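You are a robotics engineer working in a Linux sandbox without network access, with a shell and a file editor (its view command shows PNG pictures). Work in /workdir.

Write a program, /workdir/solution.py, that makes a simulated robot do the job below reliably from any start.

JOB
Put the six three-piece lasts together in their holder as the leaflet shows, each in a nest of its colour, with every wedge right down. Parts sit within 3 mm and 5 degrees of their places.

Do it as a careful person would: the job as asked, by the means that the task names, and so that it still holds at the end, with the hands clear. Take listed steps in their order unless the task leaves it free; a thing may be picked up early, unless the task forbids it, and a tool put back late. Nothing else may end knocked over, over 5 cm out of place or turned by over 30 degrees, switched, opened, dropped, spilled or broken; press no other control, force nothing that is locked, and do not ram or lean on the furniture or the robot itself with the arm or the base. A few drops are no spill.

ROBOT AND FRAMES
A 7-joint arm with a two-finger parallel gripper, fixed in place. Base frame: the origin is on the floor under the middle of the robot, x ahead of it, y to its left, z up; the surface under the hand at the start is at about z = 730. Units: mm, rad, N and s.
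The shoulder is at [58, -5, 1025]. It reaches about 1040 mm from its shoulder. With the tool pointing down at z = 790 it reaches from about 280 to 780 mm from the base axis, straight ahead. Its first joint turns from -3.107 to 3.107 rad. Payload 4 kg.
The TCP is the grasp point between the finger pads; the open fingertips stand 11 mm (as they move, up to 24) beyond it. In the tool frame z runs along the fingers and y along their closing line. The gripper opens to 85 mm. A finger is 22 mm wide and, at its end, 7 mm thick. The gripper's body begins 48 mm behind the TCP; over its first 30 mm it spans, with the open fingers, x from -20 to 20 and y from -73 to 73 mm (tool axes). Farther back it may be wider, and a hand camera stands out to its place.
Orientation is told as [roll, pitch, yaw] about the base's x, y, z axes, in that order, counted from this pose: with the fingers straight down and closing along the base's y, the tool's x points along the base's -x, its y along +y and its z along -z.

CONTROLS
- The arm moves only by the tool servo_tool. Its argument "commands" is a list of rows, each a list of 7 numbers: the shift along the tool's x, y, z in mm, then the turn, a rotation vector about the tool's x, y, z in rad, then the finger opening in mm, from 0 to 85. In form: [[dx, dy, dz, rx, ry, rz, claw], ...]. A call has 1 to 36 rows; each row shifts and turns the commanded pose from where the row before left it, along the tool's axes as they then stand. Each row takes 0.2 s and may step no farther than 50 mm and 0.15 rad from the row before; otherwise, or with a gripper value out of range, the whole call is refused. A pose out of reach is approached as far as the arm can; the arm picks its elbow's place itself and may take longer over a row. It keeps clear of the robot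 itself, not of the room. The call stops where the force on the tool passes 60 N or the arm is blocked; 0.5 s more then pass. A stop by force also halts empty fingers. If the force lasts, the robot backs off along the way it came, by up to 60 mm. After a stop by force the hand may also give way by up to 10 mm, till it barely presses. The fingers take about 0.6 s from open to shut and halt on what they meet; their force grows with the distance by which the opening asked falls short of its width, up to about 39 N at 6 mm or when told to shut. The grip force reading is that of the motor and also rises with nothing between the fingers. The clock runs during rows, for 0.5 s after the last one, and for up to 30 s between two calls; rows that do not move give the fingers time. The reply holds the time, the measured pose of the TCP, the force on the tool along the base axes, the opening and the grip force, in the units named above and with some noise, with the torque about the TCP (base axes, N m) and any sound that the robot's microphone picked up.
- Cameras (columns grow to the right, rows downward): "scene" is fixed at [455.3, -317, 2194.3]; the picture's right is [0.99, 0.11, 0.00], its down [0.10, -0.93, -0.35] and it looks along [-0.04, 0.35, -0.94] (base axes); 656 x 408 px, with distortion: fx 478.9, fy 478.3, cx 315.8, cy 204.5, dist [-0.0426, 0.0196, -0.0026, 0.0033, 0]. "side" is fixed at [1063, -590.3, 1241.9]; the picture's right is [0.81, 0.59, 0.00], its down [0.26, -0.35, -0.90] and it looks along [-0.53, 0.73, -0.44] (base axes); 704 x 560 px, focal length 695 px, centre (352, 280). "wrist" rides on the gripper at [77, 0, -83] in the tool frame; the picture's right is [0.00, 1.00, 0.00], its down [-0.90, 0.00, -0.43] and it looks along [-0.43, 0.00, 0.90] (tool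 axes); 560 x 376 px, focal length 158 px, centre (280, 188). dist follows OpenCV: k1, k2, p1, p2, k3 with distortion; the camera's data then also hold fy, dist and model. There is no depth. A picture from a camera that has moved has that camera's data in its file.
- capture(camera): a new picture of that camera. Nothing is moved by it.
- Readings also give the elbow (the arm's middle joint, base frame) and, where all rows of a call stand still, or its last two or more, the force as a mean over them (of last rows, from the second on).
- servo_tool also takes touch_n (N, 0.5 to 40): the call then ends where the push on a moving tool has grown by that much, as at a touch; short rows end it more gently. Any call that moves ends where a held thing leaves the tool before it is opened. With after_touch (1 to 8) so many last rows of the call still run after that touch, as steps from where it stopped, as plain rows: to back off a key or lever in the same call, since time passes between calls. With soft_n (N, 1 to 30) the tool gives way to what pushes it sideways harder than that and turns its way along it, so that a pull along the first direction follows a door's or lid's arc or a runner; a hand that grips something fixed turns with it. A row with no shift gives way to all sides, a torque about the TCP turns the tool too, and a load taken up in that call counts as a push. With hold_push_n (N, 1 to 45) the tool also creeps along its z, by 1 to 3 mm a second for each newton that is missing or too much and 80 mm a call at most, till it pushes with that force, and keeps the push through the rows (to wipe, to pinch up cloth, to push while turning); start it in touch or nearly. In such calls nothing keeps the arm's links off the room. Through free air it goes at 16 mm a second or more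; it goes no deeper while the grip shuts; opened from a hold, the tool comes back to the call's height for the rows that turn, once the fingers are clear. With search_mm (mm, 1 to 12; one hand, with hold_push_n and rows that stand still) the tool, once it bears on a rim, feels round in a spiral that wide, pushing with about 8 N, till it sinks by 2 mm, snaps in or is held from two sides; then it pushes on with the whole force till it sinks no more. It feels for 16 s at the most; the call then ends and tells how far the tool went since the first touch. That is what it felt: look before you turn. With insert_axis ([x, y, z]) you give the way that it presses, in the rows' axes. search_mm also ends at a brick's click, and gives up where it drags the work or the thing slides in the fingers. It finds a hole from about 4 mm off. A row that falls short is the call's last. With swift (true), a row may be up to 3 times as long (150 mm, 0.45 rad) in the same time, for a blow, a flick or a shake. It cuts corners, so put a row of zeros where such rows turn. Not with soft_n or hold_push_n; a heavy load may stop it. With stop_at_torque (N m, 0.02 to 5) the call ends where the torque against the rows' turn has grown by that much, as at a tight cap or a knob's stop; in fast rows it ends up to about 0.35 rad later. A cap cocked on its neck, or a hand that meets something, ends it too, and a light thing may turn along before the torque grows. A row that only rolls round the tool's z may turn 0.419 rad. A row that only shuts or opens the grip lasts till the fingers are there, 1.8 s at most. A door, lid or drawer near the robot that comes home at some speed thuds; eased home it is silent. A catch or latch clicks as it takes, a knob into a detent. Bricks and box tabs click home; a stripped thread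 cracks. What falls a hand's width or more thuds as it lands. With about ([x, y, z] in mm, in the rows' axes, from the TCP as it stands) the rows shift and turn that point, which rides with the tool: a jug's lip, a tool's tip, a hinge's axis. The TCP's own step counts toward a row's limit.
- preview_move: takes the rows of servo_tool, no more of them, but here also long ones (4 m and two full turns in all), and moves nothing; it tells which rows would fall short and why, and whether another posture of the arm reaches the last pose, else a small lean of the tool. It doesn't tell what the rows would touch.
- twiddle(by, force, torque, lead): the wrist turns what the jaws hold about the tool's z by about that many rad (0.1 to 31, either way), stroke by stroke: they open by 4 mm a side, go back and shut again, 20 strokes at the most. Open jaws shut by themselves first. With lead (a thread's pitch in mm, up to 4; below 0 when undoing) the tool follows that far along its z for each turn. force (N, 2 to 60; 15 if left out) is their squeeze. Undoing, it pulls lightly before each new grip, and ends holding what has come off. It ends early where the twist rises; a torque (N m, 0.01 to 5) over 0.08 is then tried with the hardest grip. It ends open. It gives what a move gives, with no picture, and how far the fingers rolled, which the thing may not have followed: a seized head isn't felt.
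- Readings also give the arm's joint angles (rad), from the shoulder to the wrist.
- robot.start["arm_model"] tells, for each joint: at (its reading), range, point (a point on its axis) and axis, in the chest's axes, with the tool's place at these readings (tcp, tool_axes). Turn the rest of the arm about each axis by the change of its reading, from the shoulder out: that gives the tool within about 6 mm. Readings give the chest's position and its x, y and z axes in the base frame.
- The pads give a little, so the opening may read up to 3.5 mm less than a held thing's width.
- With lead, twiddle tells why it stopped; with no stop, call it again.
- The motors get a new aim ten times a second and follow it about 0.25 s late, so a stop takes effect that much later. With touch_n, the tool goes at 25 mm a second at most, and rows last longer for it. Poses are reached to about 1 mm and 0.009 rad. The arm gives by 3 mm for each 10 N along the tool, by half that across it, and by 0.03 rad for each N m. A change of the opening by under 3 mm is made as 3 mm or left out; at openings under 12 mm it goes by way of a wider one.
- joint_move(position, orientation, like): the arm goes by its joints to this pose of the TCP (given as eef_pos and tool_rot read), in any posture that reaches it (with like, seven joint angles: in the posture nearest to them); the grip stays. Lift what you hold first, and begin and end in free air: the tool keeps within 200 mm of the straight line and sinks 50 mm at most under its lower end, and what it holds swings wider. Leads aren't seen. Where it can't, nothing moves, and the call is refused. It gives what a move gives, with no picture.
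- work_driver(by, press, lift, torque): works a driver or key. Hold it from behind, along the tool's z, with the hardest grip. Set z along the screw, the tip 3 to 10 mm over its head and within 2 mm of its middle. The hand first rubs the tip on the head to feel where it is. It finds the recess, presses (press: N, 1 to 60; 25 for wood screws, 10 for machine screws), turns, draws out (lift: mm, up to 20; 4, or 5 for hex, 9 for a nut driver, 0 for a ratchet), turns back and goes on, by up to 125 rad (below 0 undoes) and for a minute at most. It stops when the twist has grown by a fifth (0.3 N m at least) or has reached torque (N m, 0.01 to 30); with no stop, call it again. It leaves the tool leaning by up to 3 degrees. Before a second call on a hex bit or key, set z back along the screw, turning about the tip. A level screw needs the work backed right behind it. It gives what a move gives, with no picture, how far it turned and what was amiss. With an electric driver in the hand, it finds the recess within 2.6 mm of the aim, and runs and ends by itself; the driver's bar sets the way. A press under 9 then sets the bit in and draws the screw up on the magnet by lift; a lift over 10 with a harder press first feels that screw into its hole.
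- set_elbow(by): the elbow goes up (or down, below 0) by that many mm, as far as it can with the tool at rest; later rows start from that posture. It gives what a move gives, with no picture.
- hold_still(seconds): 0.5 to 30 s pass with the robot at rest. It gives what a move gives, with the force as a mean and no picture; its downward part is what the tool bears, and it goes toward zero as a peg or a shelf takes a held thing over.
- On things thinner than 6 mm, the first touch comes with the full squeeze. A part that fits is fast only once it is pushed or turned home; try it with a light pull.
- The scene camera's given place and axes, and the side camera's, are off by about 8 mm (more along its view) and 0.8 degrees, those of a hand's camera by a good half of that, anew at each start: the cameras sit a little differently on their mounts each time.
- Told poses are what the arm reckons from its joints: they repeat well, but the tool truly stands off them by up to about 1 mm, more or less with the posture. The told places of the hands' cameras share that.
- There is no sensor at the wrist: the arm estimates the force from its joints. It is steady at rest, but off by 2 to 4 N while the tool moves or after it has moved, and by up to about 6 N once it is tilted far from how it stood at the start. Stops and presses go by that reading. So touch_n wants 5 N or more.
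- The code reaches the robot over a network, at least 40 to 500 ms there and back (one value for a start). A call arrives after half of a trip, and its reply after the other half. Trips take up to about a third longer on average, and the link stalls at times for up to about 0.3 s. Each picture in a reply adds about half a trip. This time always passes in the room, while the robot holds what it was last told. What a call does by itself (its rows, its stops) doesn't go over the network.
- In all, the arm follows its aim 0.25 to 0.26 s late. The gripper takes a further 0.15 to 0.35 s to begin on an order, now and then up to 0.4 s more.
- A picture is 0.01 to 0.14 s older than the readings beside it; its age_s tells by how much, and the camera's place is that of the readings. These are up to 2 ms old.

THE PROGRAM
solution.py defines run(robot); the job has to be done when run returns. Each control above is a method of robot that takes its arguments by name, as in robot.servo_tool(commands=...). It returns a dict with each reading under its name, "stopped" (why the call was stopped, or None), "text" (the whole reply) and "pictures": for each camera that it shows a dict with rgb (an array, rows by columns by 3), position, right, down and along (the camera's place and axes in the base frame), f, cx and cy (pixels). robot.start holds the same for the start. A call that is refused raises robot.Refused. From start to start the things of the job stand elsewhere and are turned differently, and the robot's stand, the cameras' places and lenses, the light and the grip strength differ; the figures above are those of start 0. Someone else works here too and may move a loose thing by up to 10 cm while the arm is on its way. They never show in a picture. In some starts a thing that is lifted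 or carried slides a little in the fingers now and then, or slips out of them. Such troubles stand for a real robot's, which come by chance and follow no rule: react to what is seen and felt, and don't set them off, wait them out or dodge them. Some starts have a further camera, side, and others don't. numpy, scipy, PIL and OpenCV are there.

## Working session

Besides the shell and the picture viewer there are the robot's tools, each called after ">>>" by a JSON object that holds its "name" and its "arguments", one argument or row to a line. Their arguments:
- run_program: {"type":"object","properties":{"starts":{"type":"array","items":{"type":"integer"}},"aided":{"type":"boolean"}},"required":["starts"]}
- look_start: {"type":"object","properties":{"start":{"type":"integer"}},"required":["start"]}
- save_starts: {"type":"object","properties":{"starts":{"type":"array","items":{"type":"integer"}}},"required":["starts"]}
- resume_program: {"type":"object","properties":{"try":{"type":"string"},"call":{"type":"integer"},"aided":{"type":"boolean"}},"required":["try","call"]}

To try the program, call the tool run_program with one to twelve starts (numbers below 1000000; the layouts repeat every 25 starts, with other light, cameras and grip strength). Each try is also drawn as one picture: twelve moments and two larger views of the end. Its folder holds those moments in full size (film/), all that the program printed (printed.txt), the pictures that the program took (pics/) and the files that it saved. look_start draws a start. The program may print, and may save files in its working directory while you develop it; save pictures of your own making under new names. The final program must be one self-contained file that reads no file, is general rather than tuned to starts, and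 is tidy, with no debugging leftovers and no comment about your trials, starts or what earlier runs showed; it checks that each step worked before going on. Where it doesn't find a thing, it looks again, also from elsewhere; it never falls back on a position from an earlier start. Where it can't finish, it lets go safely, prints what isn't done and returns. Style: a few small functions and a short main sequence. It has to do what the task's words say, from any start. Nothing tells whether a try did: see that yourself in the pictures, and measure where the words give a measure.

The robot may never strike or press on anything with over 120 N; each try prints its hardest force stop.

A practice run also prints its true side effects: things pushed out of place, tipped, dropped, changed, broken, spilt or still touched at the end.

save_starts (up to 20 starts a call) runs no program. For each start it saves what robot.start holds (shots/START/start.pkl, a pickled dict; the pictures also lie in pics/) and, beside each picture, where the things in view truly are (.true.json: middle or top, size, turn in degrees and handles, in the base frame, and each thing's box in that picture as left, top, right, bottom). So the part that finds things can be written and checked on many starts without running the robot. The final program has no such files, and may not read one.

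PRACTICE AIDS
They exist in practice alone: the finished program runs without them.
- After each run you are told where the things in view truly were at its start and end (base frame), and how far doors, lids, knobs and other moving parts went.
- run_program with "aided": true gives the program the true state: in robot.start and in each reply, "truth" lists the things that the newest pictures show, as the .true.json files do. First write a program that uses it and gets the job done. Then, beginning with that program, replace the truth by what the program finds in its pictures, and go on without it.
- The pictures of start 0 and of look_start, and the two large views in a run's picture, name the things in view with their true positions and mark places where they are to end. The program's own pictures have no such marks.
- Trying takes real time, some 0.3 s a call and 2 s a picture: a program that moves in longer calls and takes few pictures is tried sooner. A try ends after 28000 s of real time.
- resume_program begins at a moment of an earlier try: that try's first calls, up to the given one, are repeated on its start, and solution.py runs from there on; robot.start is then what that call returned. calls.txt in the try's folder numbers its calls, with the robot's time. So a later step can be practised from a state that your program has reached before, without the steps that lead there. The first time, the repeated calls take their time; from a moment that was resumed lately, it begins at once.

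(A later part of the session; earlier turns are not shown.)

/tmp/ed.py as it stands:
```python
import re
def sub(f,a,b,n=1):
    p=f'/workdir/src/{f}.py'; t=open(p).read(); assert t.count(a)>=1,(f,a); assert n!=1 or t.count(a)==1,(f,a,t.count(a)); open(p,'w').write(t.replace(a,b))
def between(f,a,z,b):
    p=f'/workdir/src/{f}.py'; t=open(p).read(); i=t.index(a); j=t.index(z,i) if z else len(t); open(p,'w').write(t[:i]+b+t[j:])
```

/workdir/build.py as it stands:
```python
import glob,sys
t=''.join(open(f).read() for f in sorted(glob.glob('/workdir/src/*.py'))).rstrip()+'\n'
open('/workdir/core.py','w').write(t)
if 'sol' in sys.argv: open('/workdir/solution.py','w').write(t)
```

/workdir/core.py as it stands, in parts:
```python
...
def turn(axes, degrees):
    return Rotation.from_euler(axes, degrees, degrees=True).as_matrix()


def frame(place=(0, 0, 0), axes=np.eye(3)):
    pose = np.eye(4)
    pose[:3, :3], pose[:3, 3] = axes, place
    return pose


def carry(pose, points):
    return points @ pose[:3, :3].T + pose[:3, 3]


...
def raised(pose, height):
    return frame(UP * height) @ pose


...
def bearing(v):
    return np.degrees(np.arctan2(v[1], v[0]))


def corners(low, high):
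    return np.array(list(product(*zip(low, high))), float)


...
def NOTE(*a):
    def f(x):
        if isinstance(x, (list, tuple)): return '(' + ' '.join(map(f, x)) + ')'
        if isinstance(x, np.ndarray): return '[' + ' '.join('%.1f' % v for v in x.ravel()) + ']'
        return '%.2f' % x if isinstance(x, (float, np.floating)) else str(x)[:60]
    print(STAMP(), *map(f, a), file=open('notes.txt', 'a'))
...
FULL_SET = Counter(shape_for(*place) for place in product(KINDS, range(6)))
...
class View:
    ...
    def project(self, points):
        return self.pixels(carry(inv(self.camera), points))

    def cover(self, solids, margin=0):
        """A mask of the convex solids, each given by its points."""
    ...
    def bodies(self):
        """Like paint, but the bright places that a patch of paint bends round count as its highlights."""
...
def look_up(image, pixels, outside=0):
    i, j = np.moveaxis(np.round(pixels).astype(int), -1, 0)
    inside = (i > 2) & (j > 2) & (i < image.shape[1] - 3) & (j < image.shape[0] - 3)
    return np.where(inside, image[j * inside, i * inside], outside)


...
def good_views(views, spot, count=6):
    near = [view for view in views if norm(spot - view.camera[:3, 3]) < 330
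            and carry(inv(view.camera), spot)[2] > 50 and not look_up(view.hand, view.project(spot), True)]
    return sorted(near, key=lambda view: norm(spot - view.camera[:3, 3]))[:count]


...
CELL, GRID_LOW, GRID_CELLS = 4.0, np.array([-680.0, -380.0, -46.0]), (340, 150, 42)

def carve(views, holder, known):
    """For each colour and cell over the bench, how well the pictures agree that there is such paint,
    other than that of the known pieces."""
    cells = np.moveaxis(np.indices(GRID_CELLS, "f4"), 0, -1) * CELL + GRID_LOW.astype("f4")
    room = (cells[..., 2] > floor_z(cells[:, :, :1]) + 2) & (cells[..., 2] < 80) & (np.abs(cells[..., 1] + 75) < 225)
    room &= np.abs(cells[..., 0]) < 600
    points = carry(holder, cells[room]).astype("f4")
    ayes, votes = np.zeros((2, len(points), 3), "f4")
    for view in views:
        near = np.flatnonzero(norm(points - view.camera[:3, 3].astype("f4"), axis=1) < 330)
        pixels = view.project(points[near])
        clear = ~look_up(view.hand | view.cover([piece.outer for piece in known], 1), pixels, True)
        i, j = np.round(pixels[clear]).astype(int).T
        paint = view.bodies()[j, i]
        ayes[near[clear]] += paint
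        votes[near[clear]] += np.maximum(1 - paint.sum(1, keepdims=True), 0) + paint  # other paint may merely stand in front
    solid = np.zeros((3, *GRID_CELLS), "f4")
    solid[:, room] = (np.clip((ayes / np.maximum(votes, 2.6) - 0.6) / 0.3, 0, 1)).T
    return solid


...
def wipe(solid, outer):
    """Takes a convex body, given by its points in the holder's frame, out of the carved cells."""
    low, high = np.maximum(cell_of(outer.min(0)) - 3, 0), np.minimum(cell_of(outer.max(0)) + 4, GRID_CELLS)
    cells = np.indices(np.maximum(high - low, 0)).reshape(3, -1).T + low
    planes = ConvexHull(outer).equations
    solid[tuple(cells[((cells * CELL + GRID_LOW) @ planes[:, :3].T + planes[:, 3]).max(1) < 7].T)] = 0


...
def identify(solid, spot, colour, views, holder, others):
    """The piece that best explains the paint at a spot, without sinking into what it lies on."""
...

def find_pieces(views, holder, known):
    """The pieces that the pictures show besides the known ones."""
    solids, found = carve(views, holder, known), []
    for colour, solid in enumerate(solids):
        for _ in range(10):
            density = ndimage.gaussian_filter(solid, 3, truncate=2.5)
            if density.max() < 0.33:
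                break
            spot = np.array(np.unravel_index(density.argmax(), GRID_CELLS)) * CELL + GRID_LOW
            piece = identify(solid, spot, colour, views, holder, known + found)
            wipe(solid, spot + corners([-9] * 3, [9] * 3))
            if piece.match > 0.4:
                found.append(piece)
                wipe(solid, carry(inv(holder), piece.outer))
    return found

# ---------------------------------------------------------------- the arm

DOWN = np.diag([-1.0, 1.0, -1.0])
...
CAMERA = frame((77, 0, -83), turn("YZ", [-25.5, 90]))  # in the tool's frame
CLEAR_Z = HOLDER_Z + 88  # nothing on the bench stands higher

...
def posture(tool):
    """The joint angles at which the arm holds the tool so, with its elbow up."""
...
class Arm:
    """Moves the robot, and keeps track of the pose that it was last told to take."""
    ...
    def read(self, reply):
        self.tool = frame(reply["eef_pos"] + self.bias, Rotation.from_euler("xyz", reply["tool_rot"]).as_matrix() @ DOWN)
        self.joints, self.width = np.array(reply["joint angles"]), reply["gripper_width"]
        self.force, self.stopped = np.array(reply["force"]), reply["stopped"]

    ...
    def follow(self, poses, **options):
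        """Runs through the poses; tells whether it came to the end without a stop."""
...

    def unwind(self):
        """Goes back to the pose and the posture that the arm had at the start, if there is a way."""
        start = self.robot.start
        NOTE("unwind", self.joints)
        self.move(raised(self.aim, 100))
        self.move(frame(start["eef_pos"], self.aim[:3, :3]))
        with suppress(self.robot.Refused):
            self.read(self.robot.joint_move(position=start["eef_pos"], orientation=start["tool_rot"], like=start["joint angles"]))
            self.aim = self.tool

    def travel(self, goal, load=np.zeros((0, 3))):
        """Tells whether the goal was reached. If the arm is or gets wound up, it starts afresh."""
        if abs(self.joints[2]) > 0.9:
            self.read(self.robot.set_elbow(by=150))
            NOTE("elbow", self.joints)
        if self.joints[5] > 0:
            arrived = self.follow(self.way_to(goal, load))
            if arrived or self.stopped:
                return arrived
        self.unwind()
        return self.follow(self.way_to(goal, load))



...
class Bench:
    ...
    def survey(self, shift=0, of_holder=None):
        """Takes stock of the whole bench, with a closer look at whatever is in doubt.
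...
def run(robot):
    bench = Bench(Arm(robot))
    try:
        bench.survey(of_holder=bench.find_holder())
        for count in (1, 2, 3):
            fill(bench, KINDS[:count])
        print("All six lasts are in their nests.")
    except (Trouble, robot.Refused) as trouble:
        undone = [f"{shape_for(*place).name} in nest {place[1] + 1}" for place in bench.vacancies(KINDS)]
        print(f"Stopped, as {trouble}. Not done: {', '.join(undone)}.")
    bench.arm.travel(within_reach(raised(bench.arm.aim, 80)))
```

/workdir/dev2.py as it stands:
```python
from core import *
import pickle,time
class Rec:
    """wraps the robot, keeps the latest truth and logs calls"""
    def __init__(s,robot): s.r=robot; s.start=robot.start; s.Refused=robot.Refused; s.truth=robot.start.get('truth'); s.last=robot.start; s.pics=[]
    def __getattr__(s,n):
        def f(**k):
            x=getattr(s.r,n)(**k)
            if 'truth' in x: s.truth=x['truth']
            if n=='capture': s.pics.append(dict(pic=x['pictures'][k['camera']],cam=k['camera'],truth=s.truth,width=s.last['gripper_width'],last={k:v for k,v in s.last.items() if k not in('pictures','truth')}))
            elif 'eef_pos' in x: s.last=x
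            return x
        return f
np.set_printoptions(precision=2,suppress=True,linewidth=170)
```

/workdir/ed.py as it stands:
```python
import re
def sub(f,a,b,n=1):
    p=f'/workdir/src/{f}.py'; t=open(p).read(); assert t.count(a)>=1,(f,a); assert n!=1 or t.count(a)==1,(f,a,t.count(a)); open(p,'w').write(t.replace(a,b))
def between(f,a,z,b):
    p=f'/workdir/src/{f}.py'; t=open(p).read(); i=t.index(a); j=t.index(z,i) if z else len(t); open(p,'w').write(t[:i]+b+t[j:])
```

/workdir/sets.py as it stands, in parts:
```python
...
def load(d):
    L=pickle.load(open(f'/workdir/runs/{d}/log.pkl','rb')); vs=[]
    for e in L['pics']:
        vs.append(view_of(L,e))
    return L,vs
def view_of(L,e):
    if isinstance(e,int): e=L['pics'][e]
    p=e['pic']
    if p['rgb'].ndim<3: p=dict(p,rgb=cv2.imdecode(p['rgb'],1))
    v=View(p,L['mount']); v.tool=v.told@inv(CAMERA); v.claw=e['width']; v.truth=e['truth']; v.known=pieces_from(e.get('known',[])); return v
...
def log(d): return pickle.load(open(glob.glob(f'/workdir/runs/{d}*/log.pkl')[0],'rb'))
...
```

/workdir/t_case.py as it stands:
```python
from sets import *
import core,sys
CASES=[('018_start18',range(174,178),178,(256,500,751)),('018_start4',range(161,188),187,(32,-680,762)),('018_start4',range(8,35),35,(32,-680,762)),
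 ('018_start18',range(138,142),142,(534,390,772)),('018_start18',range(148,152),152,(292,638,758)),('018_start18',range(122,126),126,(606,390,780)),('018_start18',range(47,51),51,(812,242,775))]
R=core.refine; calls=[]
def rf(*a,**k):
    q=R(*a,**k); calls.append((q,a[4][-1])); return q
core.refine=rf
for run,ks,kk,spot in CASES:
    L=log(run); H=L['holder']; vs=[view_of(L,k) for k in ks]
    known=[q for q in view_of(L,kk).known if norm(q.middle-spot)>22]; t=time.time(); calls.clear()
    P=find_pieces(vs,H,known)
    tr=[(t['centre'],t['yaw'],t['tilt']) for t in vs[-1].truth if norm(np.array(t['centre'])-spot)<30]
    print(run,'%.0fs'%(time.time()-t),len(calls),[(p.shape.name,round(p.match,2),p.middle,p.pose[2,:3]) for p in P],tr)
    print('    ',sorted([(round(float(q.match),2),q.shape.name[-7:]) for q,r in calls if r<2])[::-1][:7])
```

View /workdir/v/a.png

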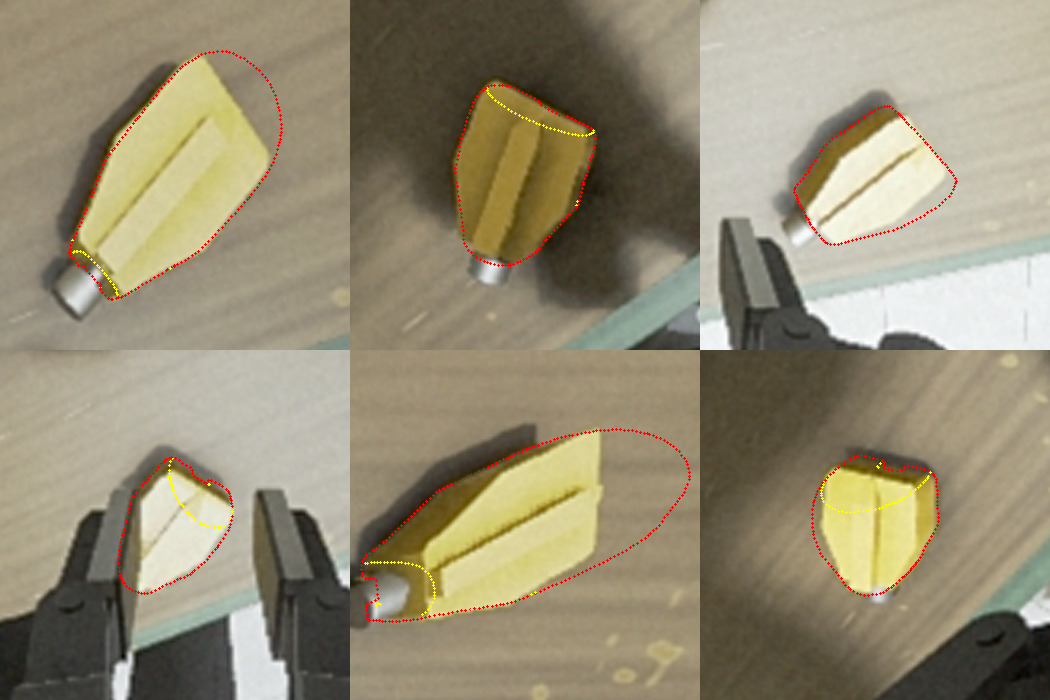

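```bash
cd /workdir && export OMP_NUM_THREADS=1 OPENBLAS_NUM_THREADS=1; python3 - <<'E'
from sets import *
L=log('019_start31'); H=L['holder']; n=len(L['pics'])
spot=np.array([510,164,753.])
vs=[view_of(L,k) for k in range(n-27,n)]; gv=good_views(vs,spot)+[view_of(L,k) for k in range(172,176)]
ims=[]
for v in gv:
    c=v.project(spot+[0,0,8]); i,j=c.astype(int); px=v.rgb[j-2:j+3,i-2:i+3].reshape(-1,3).mean(0); print(px,(np.log(px+10)@TINTS.T)[1],np.interp(px.max(),BRIGHTNESS,LEAST_TINT[1]).round(2),v.bodies()[j,i,1])
# board / bench colours per run
import glob
for d in sorted(glob.glob('runs/01[689]_start*')):
    L=pickle.load(open(d+'/log.pkl','rb')); H=L['holder']
    if H is None or len(L['pics'])<36: continue
    known=view_of(L,35).known; out=[]
    for box in (((-430,-255,-16),(430,-110,-16)),((460,-255,-25),(560,100,-25))):
        P=[]
        for k in range(8,35,2):
            v=view_of(L,k); 
            g=carry(H,np.random.default_rng(k).uniform(*box,(3000,3))); g=g[norm(g-v.camera[:3,3],axis=1)<300]
            px=v.project(g); ok=~look_up(v.hand|v.cover([p.outer for p in known],4),px,True); i,j=np.round(px[ok]).astype(int).T; P.append(cv2.GaussianBlur(v.rgb,(0,0),.6)[j,i])
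        P=np.vstack(P)
        if len(P)<10: continue
        t=np.log(P+10)@TINTS.T; least=np.stack([np.interp(P.max(1),BRIGHTNESS,r) for r in LEAST_TINT],-1); r=t/least*((P+[4,0,0])[:,[1,0,2]]>=P.max(1)[:,None])
        out.append(f'{np.median(P,0).astype(int)} b95 {np.percentile(P.max(1),95):.0f} r95 {np.percentile(r,95,axis=0)}')
    print(d[5:],*out)
E
```

```text
[202.   193.96 135.36] 0.35030985 0.57 0.0
[135.44 106.6   34.8 ] 1.0228455 0.71 1.0
[209.28 199.6  162.72] 0.20707369 0.5 0.0
[212.08 208.56 184.  ] 0.12399578 0.48 0.0
[204.96 194.88 124.2 ] 0.43750143 0.54 0.22184458
[221.08 207.84 116.72] 0.5594816 0.4 1.0
[204.4  200.76 187.28] 0.071232796 0.55 0.0
[223.4  217.4  178.84] 0.19362354 0.37 0.0
[167.  145.   47.4] 1.0331979 0.69 1.0
[238.48 228.08 160.56] 0.34634638 0.21 1.0
016_start0 [167 145 106] b95 203 r95 [-0.    0.76 -0.  ] [116 133  99] b95 164 r95 [0.58 0.49 0.  ]
016_start10 [152 132 109] b95 193 r95 [-0.    0.58 -0.  ] [105 123 104] b95 153 r95 [ 0.49  0.37 -0.  ]
016_start16 [172 150 116] b95 204 r95 [0.   0.66 0.  ] [128 149 117] b95 176 r95 [ 0.52  0.   -0.  ]
016_start2 [178 160 123] b95 216 r95 [ 0.    0.64 -0.  ] [150 176 141] b95 204 r95 [0.58 0.   0.  ]
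016_start5 [147 126 102] b95 180 r95 [0.   0.62 0.  ] [112 131 108] b95 158 r95 [0.5  0.36 0.  ]
016_start7 [135 112  82] b95 209 r95 [-0.    0.73 -0.  ] [124 143 111] b95 178 r95 [ 0.5   0.45 -0.  ]
018_start0 [162 141 103] b95 206 r95 [ 0.    0.77 -0.  ] [117 137 100] b95 162 r95 [0.58 0.49 0.  ]
018_start16 [169 149 116] b95 207 r95 [-0.    0.67 -0.  ] [116 137 110] b95 175 r95 [0.52 0.   2.47]
018_start18 [178 158 122] b95 226 r95 [ 0.    0.67 -0.  ] [129 154 119] b95 192 r95 [ 0.57  0.   -0.  ]
018_start2 [179 160 124] b95 216 r95 [ 0.    0.64 -0.  ] [152 179 143] b95 206 r95 [0.57 0.   0.  ]
018_start4 [140 119  94] b95 193 r95 [0.   0.62 0.  ] [116 141 113] b95 196 r95 [ 1.31  0.34 -0.  ]
018_start8 [165 152 126] b95 208 r95 [ 0.    0.57 -0.  ] [116 143 121] b95 182 r95 [0.63 0.   0.  ]
019_start18 [178 158 121] b95 226 r95 [0.   0.67 0.  ] [129 155 119] b95 192 r95 [0.57 0.   0.  ]
019_start26 [134 114  85] b95 209 r95 [ 0.    0.72 -0.  ] [119 138 109] b95 206 r95 [ 0.53  0.39 -0.  ]
019_start28 [172 152 119] b95 228 r95 [ 0.    0.64 -0.  ] [140 165 135] b95 197 r95 [0.55 0.   0.  ]
019_start31 [142 130 104] b95 190 r95 [0.   0.63 0.  ] [120 149 124] b95 179 r95 [0.65 0.   0.  ]
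019_start34 [147 134 115] b95 217 r95 [0.   0.49 0.  ] [131 163 146] b95 214 r95 [0.52 0.   0.  ]
019_start36 [116 102  77] b95 181 r95 [-0.    0.76 -0.  ] [ 91 109  86] b95 147 r95 [0.61 0.38 0.  ]
019_start37 [153 133 104] b95 199 r95 [0.   0.67 0.  ] [107 127 101] b95 159 r95 [0.57 0.36 0.  ]
019_start4 [138 117  92] b95 194 r95 [0.   0.63 0.  ] [121 142 118] b95 192 r95 [ 0.48  0.35 -0.  ]
```

```bash
cd /workdir && cat > solution.py <<'E'
import sys; sys.path.insert(0,'/workdir')
from dev2 import *
def run(robot):
    arm=Arm(robot); print(arm.joints)
    def home(az,r=450,z=1050):
        T=frame(turn('z',az)@[r,0,z],turn('z',az+180)@DOWN)
        try:
            x=robot.joint_move(position=(T[:3,3]-arm.bias).tolist(),orientation=Rotation.from_matrix(T[:3,:3]@DOWN).as_euler('xyz').tolist(),like=posture(T).tolist())
            arm.read(x); arm.aim=arm.tool; print('ok',az,x['time'],arm.joints,(arm.tool-T)[:3,3],x['stopped']); return True
        except robot.Refused as e: print('refused',az,str(e)[:200]); return False
    if not home(bearing(arm.tool[:3,3])):
        arm.read(robot.set_elbow(by=150)); print(arm.joints)
        home(bearing(arm.tool[:3,3])) or home(30) or home(-30) or home(0,400)
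E
```

```text
(no output)
```

>>> {"name": "run_program", "arguments": {
  "starts": [34,36,20],
  "aided": true
}}

```text
start 34: the program ran to its end; ended at 8 s after 1 calls; force stops 0; side effects: none; picture: runs/020_start34/film.png
truly, at the start (base frame, mm): left last toe middle [142.0, 661.0, 756.0], turned -127.0 degrees; last heel middle [736.0, -91.0, 765.0], turned -131.0 degrees; last wedge middle [507.0, 167.0, 772.0], turned 48.0 degrees; right last toe middle [811.0, -13.0, 765.0], turned -143.0 degrees; last heel middle [268.0, 627.0, 765.0], turned -138.0 degrees; last wedge middle [308.0, 371.0, 772.0], turned 149.0 degrees; left last toe middle [779.0, 101.0, 767.0], turned 25.0 degrees; last heel middle [219.0, 328.0, 767.0], turned 5.0 degrees; last wedge middle [368.0, 188.0, 774.0], turned -105.0 degrees; right last toe middle [227.0, 484.0, 767.0], turned -161.0 degrees; last heel middle [558.0, 16.0, 767.0], turned 117.0 degrees; last wedge middle [548.0, 131.0, 774.0], turned -48.0 degrees; left last toe middle [921.0, 1.0, 760.0], turned -34.0 degrees; last heel middle [221.0, 739.0, 760.0], turned 148.0 degrees; last wedge middle [424.0, 163.0, 776.0], turned -41.0 degrees; right last toe middle [361.0, 603.0, 769.0], turned -42.0 degrees
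truly, at the end (base frame, mm): left last toe middle [142.0, 661.0, 756.0], turned -127.0 degrees; last heel middle [736.0, -91.0, 765.0], turned -131.0 degrees; last wedge middle [507.0, 167.0, 772.0], turned 48.0 degrees; right last toe middle [811.0, -13.0, 765.0], turned -143.0 degrees; last heel middle [268.0, 627.0, 765.0], turned -138.0 degrees; last wedge middle [308.0, 371.0, 772.0], turned 149.0 degrees; left last toe middle [779.0, 101.0, 767.0], turned 25.0 degrees; last heel middle [219.0, 328.0, 767.0], turned 5.0 degrees; last wedge middle [368.0, 188.0, 774.0], turned -105.0 degrees; right last toe middle [227.0, 484.0, 767.0], turned -161.0 degrees; last heel middle [558.0, 16.0, 767.0], turned 117.0 degrees; last wedge middle [548.0, 131.0, 774.0], turned -48.0 degrees; left last toe middle [921.0, 1.0, 760.0], turned -34.0 degrees; last heel middle [221.0, 739.0, 760.0], turned 148.0 degrees; last wedge middle [424.0, 163.0, 776.0], turned -41.0 degrees; right last toe middle [361.0, 603.0, 769.0], turned -42.0 degrees
[ 2.2  -0.74  1.41  1.55  0.74  1.69  2.4 ]
ok -0.785946860917581 7.8 [ 0.    0.2   0.03  1.61 -0.01  1.32  0.02] [-0.02 -0.44 -0.27] None

start 36: the program ran to its end; ended at 8 s after 1 calls; force stops 0; side effects: none; picture: runs/020_start36/film.png
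truly, at the start (base frame, mm): left last toe middle [284.0, 677.0, 765.0], turned 53.0 degrees; last heel middle [769.0, -168.0, 756.0], turned 19.0 degrees; last wedge middle [484.0, 189.0, 772.0], turned 78.0 degrees; right last toe middle [794.0, 100.0, 765.0], turned 176.0 degrees; last heel middle [62.0, 476.0, 765.0], turned 30.0 degrees; last wedge middle [314.0, 378.0, 772.0], turned -100.0 degrees; left last toe middle [892.0, 39.0, 765.0], turned 17.0 degrees; last heel middle [266.0, 293.0, 767.0], turned -160.0 degrees; last wedge middle [368.0, 219.0, 774.0], turned -50.0 degrees; right last toe middle [274.0, 516.0, 767.0], turned -40.0 degrees; last heel middle [554.0, 7.0, 767.0], turned 49.0 degrees; last wedge middle [548.0, 131.0, 774.0], turned -48.0 degrees; left last toe middle [821.0, -40.0, 765.0], turned -32.0 degrees; last heel middle [162.0, 462.0, 769.0], turned -145.0 degrees; last wedge middle [424.0, 163.0, 776.0], turned -41.0 degrees; right last toe middle [201.0, 592.0, 769.0], turned 45.0 degrees
truly, at the end (base frame, mm): left last toe middle [284.0, 677.0, 765.0], turned 53.0 degrees; last heel middle [769.0, -168.0, 756.0], turned 19.0 degrees; last wedge middle [484.0, 189.0, 772.0], turned 78.0 degrees; right last toe middle [794.0, 100.0, 765.0], turned 176.0 degrees; last heel middle [62.0, 476.0, 765.0], turned 30.0 degrees; last wedge middle [314.0, 378.0, 772.0], turned -100.0 degrees; left last toe middle [892.0, 39.0, 765.0], turned 17.0 degrees; last heel middle [266.0, 293.0, 767.0], turned -160.0 degrees; last wedge middle [368.0, 219.0, 774.0], turned -50.0 degrees; right last toe middle [274.0, 516.0, 767.0], turned -40.0 degrees; last heel middle [554.0, 7.0, 767.0], turned 49.0 degrees; last wedge middle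 [548.0, 131.0, 774.0], turned -48.0 degrees; left last toe middle [821.0, -40.0, 765.0], turned -32.0 degrees; last heel middle [162.0, 462.0, 769.0], turned -145.0 degrees; last wedge middle [424.0, 163.0, 776.0], turned -41.0 degrees; right last toe middle [201.0, 592.0, 769.0], turned 45.0 degrees
[ 2.29 -0.76  1.53  1.39  0.77  1.72  2.52]
ok -2.27514718051453 8.1 [-0.    0.2   0.06  1.62 -0.01  1.32  0.02] [-0.55 -0.17 -0.32] None

start 20: the program ran to its end; ended at 8 s after 1 calls; force stops 0; side effects: none; picture: runs/020_start20/film.png
truly, at the start (base frame, mm): left last toe middle [194.0, 646.0, 756.0], turned 104.0 degrees; last heel middle [909.0, 29.0, 765.0], turned 68.0 degrees; last wedge middle [520.0, 109.0, 772.0], turned -48.0 degrees; right last toe middle [795.0, 75.0, 765.0], turned -47.0 degrees; last heel middle [189.0, 530.0, 765.0], turned -8.0 degrees; last wedge middle [336.0, 272.0, 772.0], turned -46.0 degrees; left last toe middle [908.0, -106.0, 758.0], turned -179.0 degrees; last heel middle [252.0, 276.0, 767.0], turned 108.0 degrees; last wedge middle [368.0, 148.0, 774.0], turned -50.0 degrees; right last toe middle [274.0, 445.0, 767.0], turned -40.0 degrees; last heel middle [580.0, -65.0, 767.0], turned 117.0 degrees; last wedge middle [585.0, 34.0, 774.0], turned -67.0 degrees; left last toe middle [755.0, -31.0, 769.0], turned 69.0 degrees; last heel middle [197.0, 319.0, 769.0], turned -20.0 degrees; last wedge middle [390.0, 70.0, 776.0], turned -138.0 degrees; right last toe middle [310.0, 558.0, 769.0], turned 63.0 degrees
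truly, at the end (base frame, mm): left last toe middle [194.0, 646.0, 756.0], turned 104.0 degrees; last heel middle [909.0, 29.0, 765.0], turned 68.0 degrees; last wedge middle [520.0, 109.0, 772.0], turned -48.0 degrees; right last toe middle [795.0, 75.0, 765.0], turned -47.0 degrees; last heel middle [189.0, 530.0, 765.0], turned -8.0 degrees; last wedge middle [336.0, 272.0, 772.0], turned -46.0 degrees; left last toe middle [908.0, -106.0, 758.0], turned -179.0 degrees; last heel middle [252.0, 276.0, 767.0], turned 108.0 degrees; last wedge middle [368.0, 148.0, 774.0], turned -50.0 degrees; right last toe middle [274.0, 445.0, 767.0], turned -40.0 degrees; last heel middle [580.0, -65.0, 767.0], turned 117.0 degrees; last wedge middle [585.0, 34.0, 774.0], turned -67.0 degrees; left last toe middle [755.0, -31.0, 769.0], turned 69.0 degrees; last heel middle [197.0, 319.0, 769.0], turned -20.0 degrees; last wedge middle [390.0, 70.0, 776.0], turned -138.0 degrees; right last toe middle [310.0, 558.0, 769.0], turned 63.0 degrees
[-0.84  0.68 -1.61  1.48  0.68  1.67  2.44]
ok 0.5855297517100034 7.8 [-0.01  0.2  -0.02  1.62  0.    1.32  0.  ] [-0.69  0.22 -0.42] None
```

```bash
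cd /workdir && cat > e7.py <<'E'
from ed import *
between('40_arm','    def unwind','    def travel','''    def unwind(self):
        """Takes the plain posture, elbow up and high over the bench, if there is a way."""
        home = frame(axes=turn("z", bearing(self.aim[:, 3]))) @ HOME
        NOTE("unwind", self.joints)
        self.follow([raised(self.aim, np.clip(1000 - self.aim[2, 3], 0, 100)), frame(home[:3, 3], self.aim[:3, :3])])
        with suppress(self.robot.Refused):
            angles = Rotation.from_matrix(home[:3, :3] @ DOWN).as_euler("xyz")
            self.read(self.robot.joint_move(position=home[:3, 3].tolist(), orientation=angles.tolist(), like=posture(home).tolist()))
            self.aim = self.tool

''')
sub('40_arm','''        if abs(self.joints[2]) > 0.9:
''','''        if abs(self.joints[2]) > 0.9 and self.joints[1] > 0.3:
''')
sub('40_arm','if self.joints[5] > 0:','if abs(self.joints[2]) < 1.2 and self.joints[5] > 0:')
sub('40_arm','CLEAR_Z =','''HOME = frame((450, 0, 1050), turn("z", 180) @ DOWN)
CLEAR_Z =''')
sub('80_main','''        bench.survey(of''','''        bench.arm.unwind()
        bench.survey(of''')
between('35_find','def carve','    cells =','''def carve(views, holder, known, glare):
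    """For each colour and cell over the bench, how well the pictures agree that there is such paint,
    other than that of the known pieces. Pixels brighter than the glare hardly speak against it."""
''')
between('35_find','        paint = view.bodies','    solid = np.zeros','''        paint = view.bodies()[j, i]
        bare = np.maximum(1 - paint.sum(1), 0) * np.where(view.rgb[j, i].max(1) > glare, 0.05, 1)
        ayes[near[clear]] += paint
        votes[near[clear]] += paint + bare[:, None]  # other paint may merely stand in front
''')
sub('35_find','np.maximum(votes, 2.6)','np.maximum(votes, 2.6 if glare > 255 else 1.8)')
between('35_find','def find_pieces',None,'''def find_pieces(views, holder, known):
    """The pieces that the pictures show besides the known ones. Missing ones are then sought in fainter traces."""
    found = []
    for glare, least_density, least_match in ((np.inf, 0.33, 0.45), (180, 0.15, 0.5)):
        missing = {shape.colour for shape in FULL_SET - Counter(piece.shape for piece in known + found)}
        for colour, solid in enumerate(carve(views, holder, known + found, glare)):
            for _ in range(10 if glare > 255 else 4 * (colour in missing)):
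                density = ndimage.gaussian_filter(solid, 3, truncate=2.5)
                if density.max() < least_density:
                    break
                spot = np.array(np.unravel_index(density.argmax(), GRID_CELLS)) * CELL + GRID_LOW
                piece = identify(solid, spot, colour, views, holder, known + found)
                wipe(solid, spot + corners([-9] * 3, [9] * 3))
                if piece.match > least_match:
                    found.append(piece)
                    wipe(solid, carry(inv(holder), piece.outer))
    return found
''')
E
python3 e7.py && python3 build.py && python3 - <<'E'
t=open('t_case.py').read()
t=t.replace("CASES=[","CASES=[('019_start31',range(172,176),176,(510,164,753)),('019_start31',range(176,203),176,(510,164,753)),('019_start31',range(211,238),238,(510,164,753)),('019_start31',range(238,265),238,(510,164,753)),('019_start31',range(265,292),265,(510,164,753)),\n")
t=t.replace("for run,ks,kk,spot in CASES:","for run,ks,kk,spot in CASES[slice(*map(int,sys.argv[1:] or [99]))]:")
open('t_case.py','w').write(t)
E
export OMP_NUM_THREADS=1 OPENBLAS_NUM_THREADS=1; python3 t_case.py 5 | cut -c1-250; for s in 18 28 26; do echo == $s; cut -c1-200 runs/019_start$s/notes.txt | grep -v -E " (low|anchor|grip|elbow|conf|hold|pre|seek) " | grep -B1 -A3 -E '!!' | head -70; done
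```

```text
019_start31 13s 136 [('yellow wedge', np.float64(0.58), array([510.52, 164.51, 753.23]), array([0.  , 1.  , 0.05]))] [([505.0, 167.0, 753.0], 73.0, 87)]
     [(0.58, 'w wedge'), (0.58, 'w wedge'), (0.57, 'w wedge'), (0.57, 'w wedge'), (0.57, 'w wedge'), (0.44, 'ow heel'), (0.29, 'w wedge')]
019_start31 17s 110 [('yellow wedge', np.float64(0.66), array([510.33, 164.43, 753.18]), array([0.01, 1.  , 0.03]))] [([505.0, 167.0, 753.0], 73.0, 87)]
     [(0.66, 'w wedge'), (0.66, 'w wedge'), (0.65, 'w wedge'), (0.47, 'w wedge'), (0.45, 'ow heel'), (0.25, 'w wedge'), (0.21, 'ow heel')]
019_start31 11s 68 [('yellow wedge', np.float64(0.64), array([510.77, 164.35, 752.69]), array([-0.01, -1.  ,  0.04]))] [([505.0, 167.0, 753.0], 73.0, 87)]
     [(0.64, 'w wedge'), (0.64, 'w wedge'), (0.64, 'w wedge'), (0.64, 'w wedge'), (0.64, 'w wedge'), (0.42, 'w wedge'), (0.41, 'ow heel')]
019_start31 11s 68 [('yellow wedge', np.float64(0.62), array([510.52, 164.36, 753.2 ]), array([0.  , 1.  , 0.04]))] [([505.0, 167.0, 753.0], 73.0, 87)]
     [(0.62, 'w wedge'), (0.62, 'w wedge'), (0.62, 'w wedge'), (0.62, 'w wedge'), (0.43, 'ow heel'), (0.36, 'w wedge'), (0.29, 'w wedge')]
019_start31 10s 68 [('yellow wedge', np.float64(0.63), array([510.73, 164.39, 752.81]), array([0.01, 1.  , 0.04]))] [([505.0, 167.0, 753.0], 73.0, 87)]
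     [(0.63, 'w wedge'), (0.63, 'w wedge'), (0.63, 'w wedge'), (0.63, 'w wedge'), (0.63, 'w wedge'), (0.4, 'ow heel'), (0.35, 'w wedge')]
== 18
35|88 >> yellow right toe nest 3 [219.6 453.2 757.9] lean 5.60 5.01 [674.4 339.8] up 1.00 1.00 c 5.90
40|146 !! it is not seen where it was set down
44|155 >> blue right toe nest 5 [378.5 533.6 758.9] lean 19.96 20.01 [791.3 221.5] up 1.00 1.00 c 11.13
49|181 >> green left toe nest None [331.4 669.5 756.1] lean 4.53 5.00 [356.2 549.7] up 1.00 1.00 c 3.01
54|222 >> green left toe nest 0 [387.5 564.6 756.7] lean 15.11 15.01 [498.6 516.7] up 1.00 1.00 c 6.17
--
60|268 stop stopped in row 3: the held thing left the tool; the commande [-0.2 -0.3 3.0] 0.28 [0.7 -1.7 1.8] [0.3 1.2 0.3 0.6 -0.3 0.9 -0.1]
61|268 !! it slipped out
65|279 lost blue right toe 0.13 [817.8 249.1 775.2]
65|279 new 16 ((blue right toe 0.65 [801.6 268.3 782.1] 0.02))
69|298 stop stopped in row 9: the held thing left the tool; the commande [-0.1 -0.4 -0.6] 0.26 [-0.7 0.2 -1.4] [0.7 1.1 0.2 0.7 -0.2 1.4 0.1]
--
116|504 >> blue left toe nest 4 [388.0 564.3 759.1] lean 14.90 15.01 [732.5 280.3] up 1.00 1.00 c 7.70
119|522 !! something is in its way
127|552 new 15 ((yellow right toe 0.62 [750.0 395.5 774.4] -0.80) (blue right toe 0.58 [817.2 335.9 774.3] -0.53))
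127|552 >> yellow right toe nest None [750.0 395.5 774.4] lean 35.90 62.58 [628.8 239.9] up -0.80 -0.34 c 1.98
135|614 lost yellow wedge 0.08 [652.4 122.8 766.6]
--
143|671 >> yellow right toe nest None [629.9 205.0 768.6] lean 21.50 31.25 [241.4 491.1] up -0.04 0.77 c 3.16
144|681 !! things are not where they were
148|697 new 16 ((yellow right toe 0.72 [629.4 204.7 767.6] -0.03))
148|697 >> yellow right toe nest None [629.4 204.7 767.6] lean 21.57 30.32 [229.6 506.4] up -0.03 0.77 c 6.33
149|703 !! things are not where they were
153|711 new 17 ((green wedge 0.54 [598.3 255.2 752.3] 0.05))
153|711 >> yellow right toe nest None [629.8 204.1 767.4] lean 11.78 40.15 [302.8 543.2] up -0.03 0.77 c 4.90
161|754 new 17 ((yellow right toe 0.72 [275.3 555.4 757.6] 1.00))
--
265|1352 >> green wedge nest None [598.0 255.6 752.0] lean 28.04 50.00 [314.6 440.3] up 0.03 0.98 c 1.32
266|1370 !! things are not where they were
270|1384 >> green wedge nest None [598.6 255.8 753.2] lean 27.35 50.00 [319.9 433.8] up 0.05 0.98 c 1.24
272|1409 slid 0.59 [1.0 -0.5 -0.2] 3.15
305|1507 new 17 ((green wedge 0.59 [317.1 435.7 764.5] 1.00))
== 28
87|410 stop stopped in row 12: the held thing left the tool; the command [0.3 0.6 -0.1] 0.30 [0.0 0.4 1.1] [0.4 0.8 -0.1 1.2 0.1 1.2 0.2]
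87|410 !! it slipped out
91|420 new 17 ((yellow heel 0.68 [562.0 230.4 780.0] -0.46))
91|420 >> green heel nest 1 [241.8 535.7 761.5] lean 0.32 0.02 [487.0 385.1] up 1.00 1.00 c 1.41
96|451 >> blue heel nest 5 [529.9 12.1 765.2] lean 0.46 0.02 [720.7 148.4] up 1.00 1.00 c 1.33
--
144|742 slid 0.39 [0.5 -0.9 -0.2] 25.62
144|742 !! it sits askew in the fingers
144|746 stop stopped in row 1: the held thing left the tool; the commande [-0.3 0.6 14.3] 0.52 [1.4 0.1 0.6] [0.9 0.8 -0.4 1.4 0.3 0.9 0.2]
148|766 lost yellow heel 0.04 [294.3 492.8 756.0]
148|766 new 17 ((yellow heel 0.66 [292.8 445.7 760.8] -0.20))
== 26
85|468 >> green left toe nest 0 [701.1 312.2 771.7] lean 5.38 5.00 [667.1 313.2] up 1.00 1.00 c 9.70
86|474 !! things are not where they were
100|516 review ((0.75 0.69) (0.72 0.50) (0.74 0.52) (0.75 0.40) (0.74 0.35) (0.78 0.35))
100|516 >> yellow heel nest 2 [418.5 -143.9 763.5] lean 0.27 0.03 [666.3 146.9] up 1.00 1.00 c 1.29
105|550 >> blue heel nest 5 [420.2 451.3 764.9] lean 0.31 0.03 [665.3 -102.5] up 1.00 1.00 c 1.33
```

```bash
cd /workdir && cut -c1-190 runs/019_start18/notes.txt | awk -F'|' '$1>=58 && $1<=175' | grep -v -E " (anchor|elbow|seek) " | head -130
```

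```text
58|242 hold 0.67 [0.1 -0.0 -0.0] [-0.0 0.1 0.0] 46.40
58|245 low -3 [-0.6 0.0 -1.8] [-0.2 -0.2] 0.23 False [1.6 0.0 3.5]
59|248 conf 0.41 [-0.5 1.2 -0.0] 0.22
59|248 >> green right toe nest None [884.7 170.7 756.3] lean 25.49 25.00 [368.4 535.5] up 1.00 1.00 c 14.40
60|259 pre 0.72 [0.2 0.5 -0.0] 0.10 False
60|265 grip 67.50 70.22 [-0.1 -0.7 1.9]
60|268 stop stopped in row 3: the held thing left the tool; the commande [-0.2 -0.3 3.0] 0.28 [0.7 -1.7 1.8] [0.3 1.2 0.3 0.6 -0.3 0.9 -0.1]
61|268 !! it slipped out
65|279 lost blue right toe 0.13 [817.8 249.1 775.2]
65|279 new 16 ((blue right toe 0.65 [801.6 268.3 782.1] 0.02))
69|298 stop stopped in row 9: the held thing left the tool; the commande [-0.1 -0.4 -0.6] 0.26 [-0.7 0.2 -1.4] [0.7 1.1 0.2 0.7 -0.2 1.4 0.1]
92|357 lost yellow right toe 0.18 [699.5 366.5 774.3]
92|357 lost blue left toe 0.25 [811.0 52.4 759.0]
92|357 lost blue right toe 0.14 [801.6 268.3 782.1]
92|357 new 14 ((green right toe 0.58 [612.8 420.2 775.1] 1.00) (blue left toe 0.72 [807.8 45.2 759.2] 1.00))
96|383 >> green right toe nest 1 [612.8 420.2 775.1] lean 0.88 5.01 [557.4 458.0] up 1.00 1.00 c 6.03
97|388 pre 0.77 [0.4 -0.2 -0.1] 0.22 False
97|394 grip 48.40 48.68 [-0.5 -1.5 0.2]
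98|396 hold 0.66 [-0.1 0.1 0.4] [0.3 1.4 0.1] 48.40
99|400 hold 0.78 [-0.8 0.3 -0.2] [-0.4 -2.4 -0.6] 48.40
100|403 hold 0.72 [0.7 -0.2 0.1] [0.6 1.6 0.9] 48.40
100|407 low -3 [0.1 0.6 -1.3] [0.3 0.5] 0.31 False [-0.1 -0.2 1.9]
101|409 conf 0.43 [-0.1 1.5 -0.0] 0.18
101|409 >> yellow left toe nest None [973.1 16.4 750.1] lean 40.58 40.00 [389.9 602.8] up 1.00 1.00 c 3.11
102|418 pre 0.74 [0.4 -0.1 0.0] 0.41 False
102|424 grip 51.90 51.88 [-1.9 0.5 -0.6]
103|426 hold 0.78 [-0.0 0.1 0.2] [-0.6 0.0 -0.5] 51.90
104|435 hold 0.81 [-0.0 0.1 0.2] [-0.0 -0.1 0.7] 51.90
105|437 hold 0.83 [0.1 0.1 -0.2] [-0.1 -0.2 -0.4] 51.90
105|441 low -3 [-0.7 -0.5 1.1] [-0.7 -0.5] 0.13 True [0.4 0.4 -0.2]
106|444 conf 0.82 [-0.0 -0.6 -0.0] 0.11
106|444 >> yellow left toe nest 2 [373.1 633.9 757.8] lean 5.01 5.01 [615.6 398.6] up 1.00 1.00 c 6.84
107|448 pre 0.79 [-0.5 0.0 0.3] 0.21 False
107|454 grip 51.50 51.95 [0.6 0.5 1.9]
108|455 hold 0.72 [0.3 -0.4 -0.2] [-0.2 0.0 -0.1] 51.50
109|459 hold 0.78 [-0.1 0.7 3.1] [3.9 -0.4 -0.6] 50.30
110|462 hold 0.78 [-0.5 -0.2 0.6] [0.0 0.9 -0.6] 50.30
110|466 low -3 [-0.1 0.9 0.7] [0.0 1.0] 0.24 False [0.3 0.1 4.3]
111|468 conf 0.81 [-0.2 1.2 0.0] 1.20
111|468 >> blue left toe nest None [807.8 45.2 759.2] lean 9.36 10.00 [364.6 532.4] up 1.00 1.00 c 3.30
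112|480 pre 0.62 [-0.3 0.3 -0.6] 0.19 False
112|487 grip 72.90 75.39 [-1.0 -1.0 5.3]
113|488 hold 0.57 [1.5 -1.1 -0.6] [-2.9 0.8 0.7] 72.90
113|488 slid 0.62 [-0.5 -2.1 2.3] 4.28
114|495 hold 0.66 [-0.4 -0.1 0.3] [0.1 0.4 -1.2] 72.90
115|498 hold 0.65 [-0.2 -0.2 0.1] [0.3 0.2 -0.5] 72.90
115|502 low -3 [-0.7 0.7 -1.4] [-0.2 0.7] 0.48 False [0.2 -1.3 1.5]
116|504 conf 0.72 [0.5 1.1 -0.1] 0.76
116|504 >> blue left toe nest 4 [388.0 564.3 759.1] lean 14.90 15.01 [732.5 280.3] up 1.00 1.00 c 7.70
117|510 pre 0.71 [1.0 -0.2 -0.4] 0.24 False
117|516 grip 52.60 52.89 [0.1 0.0 -0.3]
118|517 hold 0.76 [0.1 -1.1 0.2] [0.2 1.6 0.5] 52.60
119|522 hold 0.78 [-1.2 0.1 0.8] [-0.4 -0.8 -0.5] 52.60
119|522 !! something is in its way
127|552 new 15 ((yellow right toe 0.62 [750.0 395.5 774.4] -0.80) (blue right toe 0.58 [817.2 335.9 774.3] -0.53))
127|552 >> yellow right toe nest None [750.0 395.5 774.4] lean 35.90 62.58 [628.8 239.9] up -0.80 -0.34 c 1.98
128|580 pre 0.69 [-0.7 -1.0 0.0] 0.06 False
128|586 grip 51.10 50.51 [2.1 0.8 -0.5]
129|587 hold 0.73 [-0.6 -0.2 1.2] [-0.4 -1.8 0.8] 51.10
130|594 hold 0.72 [-2.7 -0.4 -0.7] [-0.4 0.2 -1.5] 50.70
131|596 hold 0.73 [2.1 -0.2 -1.8] [2.5 -6.8 -1.6] 50.70
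131|600 low -3 [0.2 4.2 -1.4] [0.1 4.3] 0.07 True [-1.6 1.4 0.1]
135|614 lost yellow wedge 0.08 [652.4 122.8 766.6]
135|614 new 15 ((yellow right toe 0.63 [672.7 177.3 761.8] -0.61) (yellow wedge 0.53 [636.9 87.8 754.8] 0.12))
135|614 >> yellow right toe nest None [672.7 177.3 761.8] lean 33.10 62.11 [606.7 188.4] up -0.61 -0.26 c 15.39
136|631 pre 0.73 [0.4 -1.1 0.3] 0.20 False
136|638 grip 43.30 47.55 [2.2 -1.2 2.1]
137|639 hold 0.75 [-0.4 -1.4 1.5] [-3.2 0.2 0.6] 43.30
138|648 hold 0.77 [0.7 -0.3 -0.2] [-2.2 -1.2 -0.1] 42.50
139|653 hold 0.82 [-0.2 0.1 0.1] [-0.7 0.6 0.3] 42.50
139|657 low -3 [1.4 -2.9 0.3] [1.5 -2.3] 0.07 False [1.4 0.8 0.3]
143|671 new 16 ((yellow right toe 0.66 [629.9 205.0 768.6] -0.04))
143|671 >> yellow right toe nest None [629.9 205.0 768.6] lean 21.50 31.25 [241.4 491.1] up -0.04 0.77 c 3.16
144|681 pre 0.77 [-0.8 -0.8 -0.2] 0.18 True
144|681 !! things are not where they were
148|697 new 16 ((yellow right toe 0.72 [629.4 204.7 767.6] -0.03))
148|697 >> yellow right toe nest None [629.4 204.7 767.6] lean 21.57 30.32 [229.6 506.4] up -0.03 0.77 c 6.33
149|703 pre 0.54 [0.6 0.4 -0.1] 0.16 True
149|703 !! things are not where they were
153|711 new 17 ((green wedge 0.54 [598.3 255.2 752.3] 0.05))
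153|711 >> yellow right toe nest None [629.8 204.1 767.4] lean 11.78 40.15 [302.8 543.2] up -0.03 0.77 c 4.90
154|719 pre 0.77 [-0.2 0.2 -0.5] 0.13 False
154|725 grip 51.90 53.02 [-0.4 1.9 -2.0]
155|727 hold 0.84 [1.3 -0.2 -0.3] [-0.1 -0.4 -0.0] 51.90
156|733 hold 0.88 [0.3 0.3 -0.6] [-0.8 -0.3 -0.2] 51.90
157|735 hold 0.89 [0.2 -0.3 -0.4] [-0.7 -0.9 0.4] 51.90
157|739 low -3 [-0.5 1.3 -0.2] [-0.8 1.1] 0.30 False [-3.2 0.9 1.9]
161|754 new 17 ((yellow right toe 0.72 [275.3 555.4 757.6] 1.00))
161|754 >> yellow right toe nest 3 [275.3 555.4 757.6] lean 5.81 5.01 [674.4 339.8] up 1.00 1.00 c 5.90
162|760 pre 0.73 [-0.1 -0.4 0.8] 0.11 False
162|766 grip 48.40 48.77 [0.3 0.7 -0.7]
163|767 hold 0.79 [0.3 0.6 -0.8] [0.4 -1.2 1.1] 48.40
164|772 hold 0.79 [-0.2 0.2 0.9] [-0.4 1.7 -0.1] 48.40
165|775 hold 0.79 [0.2 0.2 -0.5] [-0.2 -0.1 -0.2] 48.40
165|779 low -3 [0.6 0.4 0.6] [0.6 0.8] 0.52 True [-1.2 0.6 0.8]
166|782 conf 0.42 [0.0 -0.5 0.0] 0.28
166|782 >> blue right toe nest None [817.2 335.9 774.3] lean 49.89 40.61 [807.5 3.1] up -0.53 0.77 c 2.83
167|788 pre 0.65 [0.2 0.4 0.6] 0.59 False
167|794 grip 55.80 56.09 [-0.3 1.0 -0.3]
168|796 hold 0.68 [-0.1 -1.4 -0.5] [0.8 1.6 0.3] 55.80
169|806 hold 0.68 [-0.7 0.6 1.6] [0.2 0.2 -1.4] 55.40
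170|808 hold 0.69 [-0.8 -0.4 0.7] [0.6 -0.4 -0.2] 55.40
170|812 low -3 [0.8 1.1 -1.2] [0.8 1.1] 0.32 False [0.3 0.6 2.1]
174|830 new 17 ((blue right toe 0.66 [814.4 11.2 758.5] 1.00))
174|830 >> blue left toe nest 4 [389.0 565.9 759.5] lean 15.24 15.01 [732.5 280.3] up 1.00 1.00 c 7.70
175|838 pre 0.75 [0.3 -0.2 -0.2] 0.20 False
175|844 grip 51.90 52.89 [0.9 0.4 -0.6]
```

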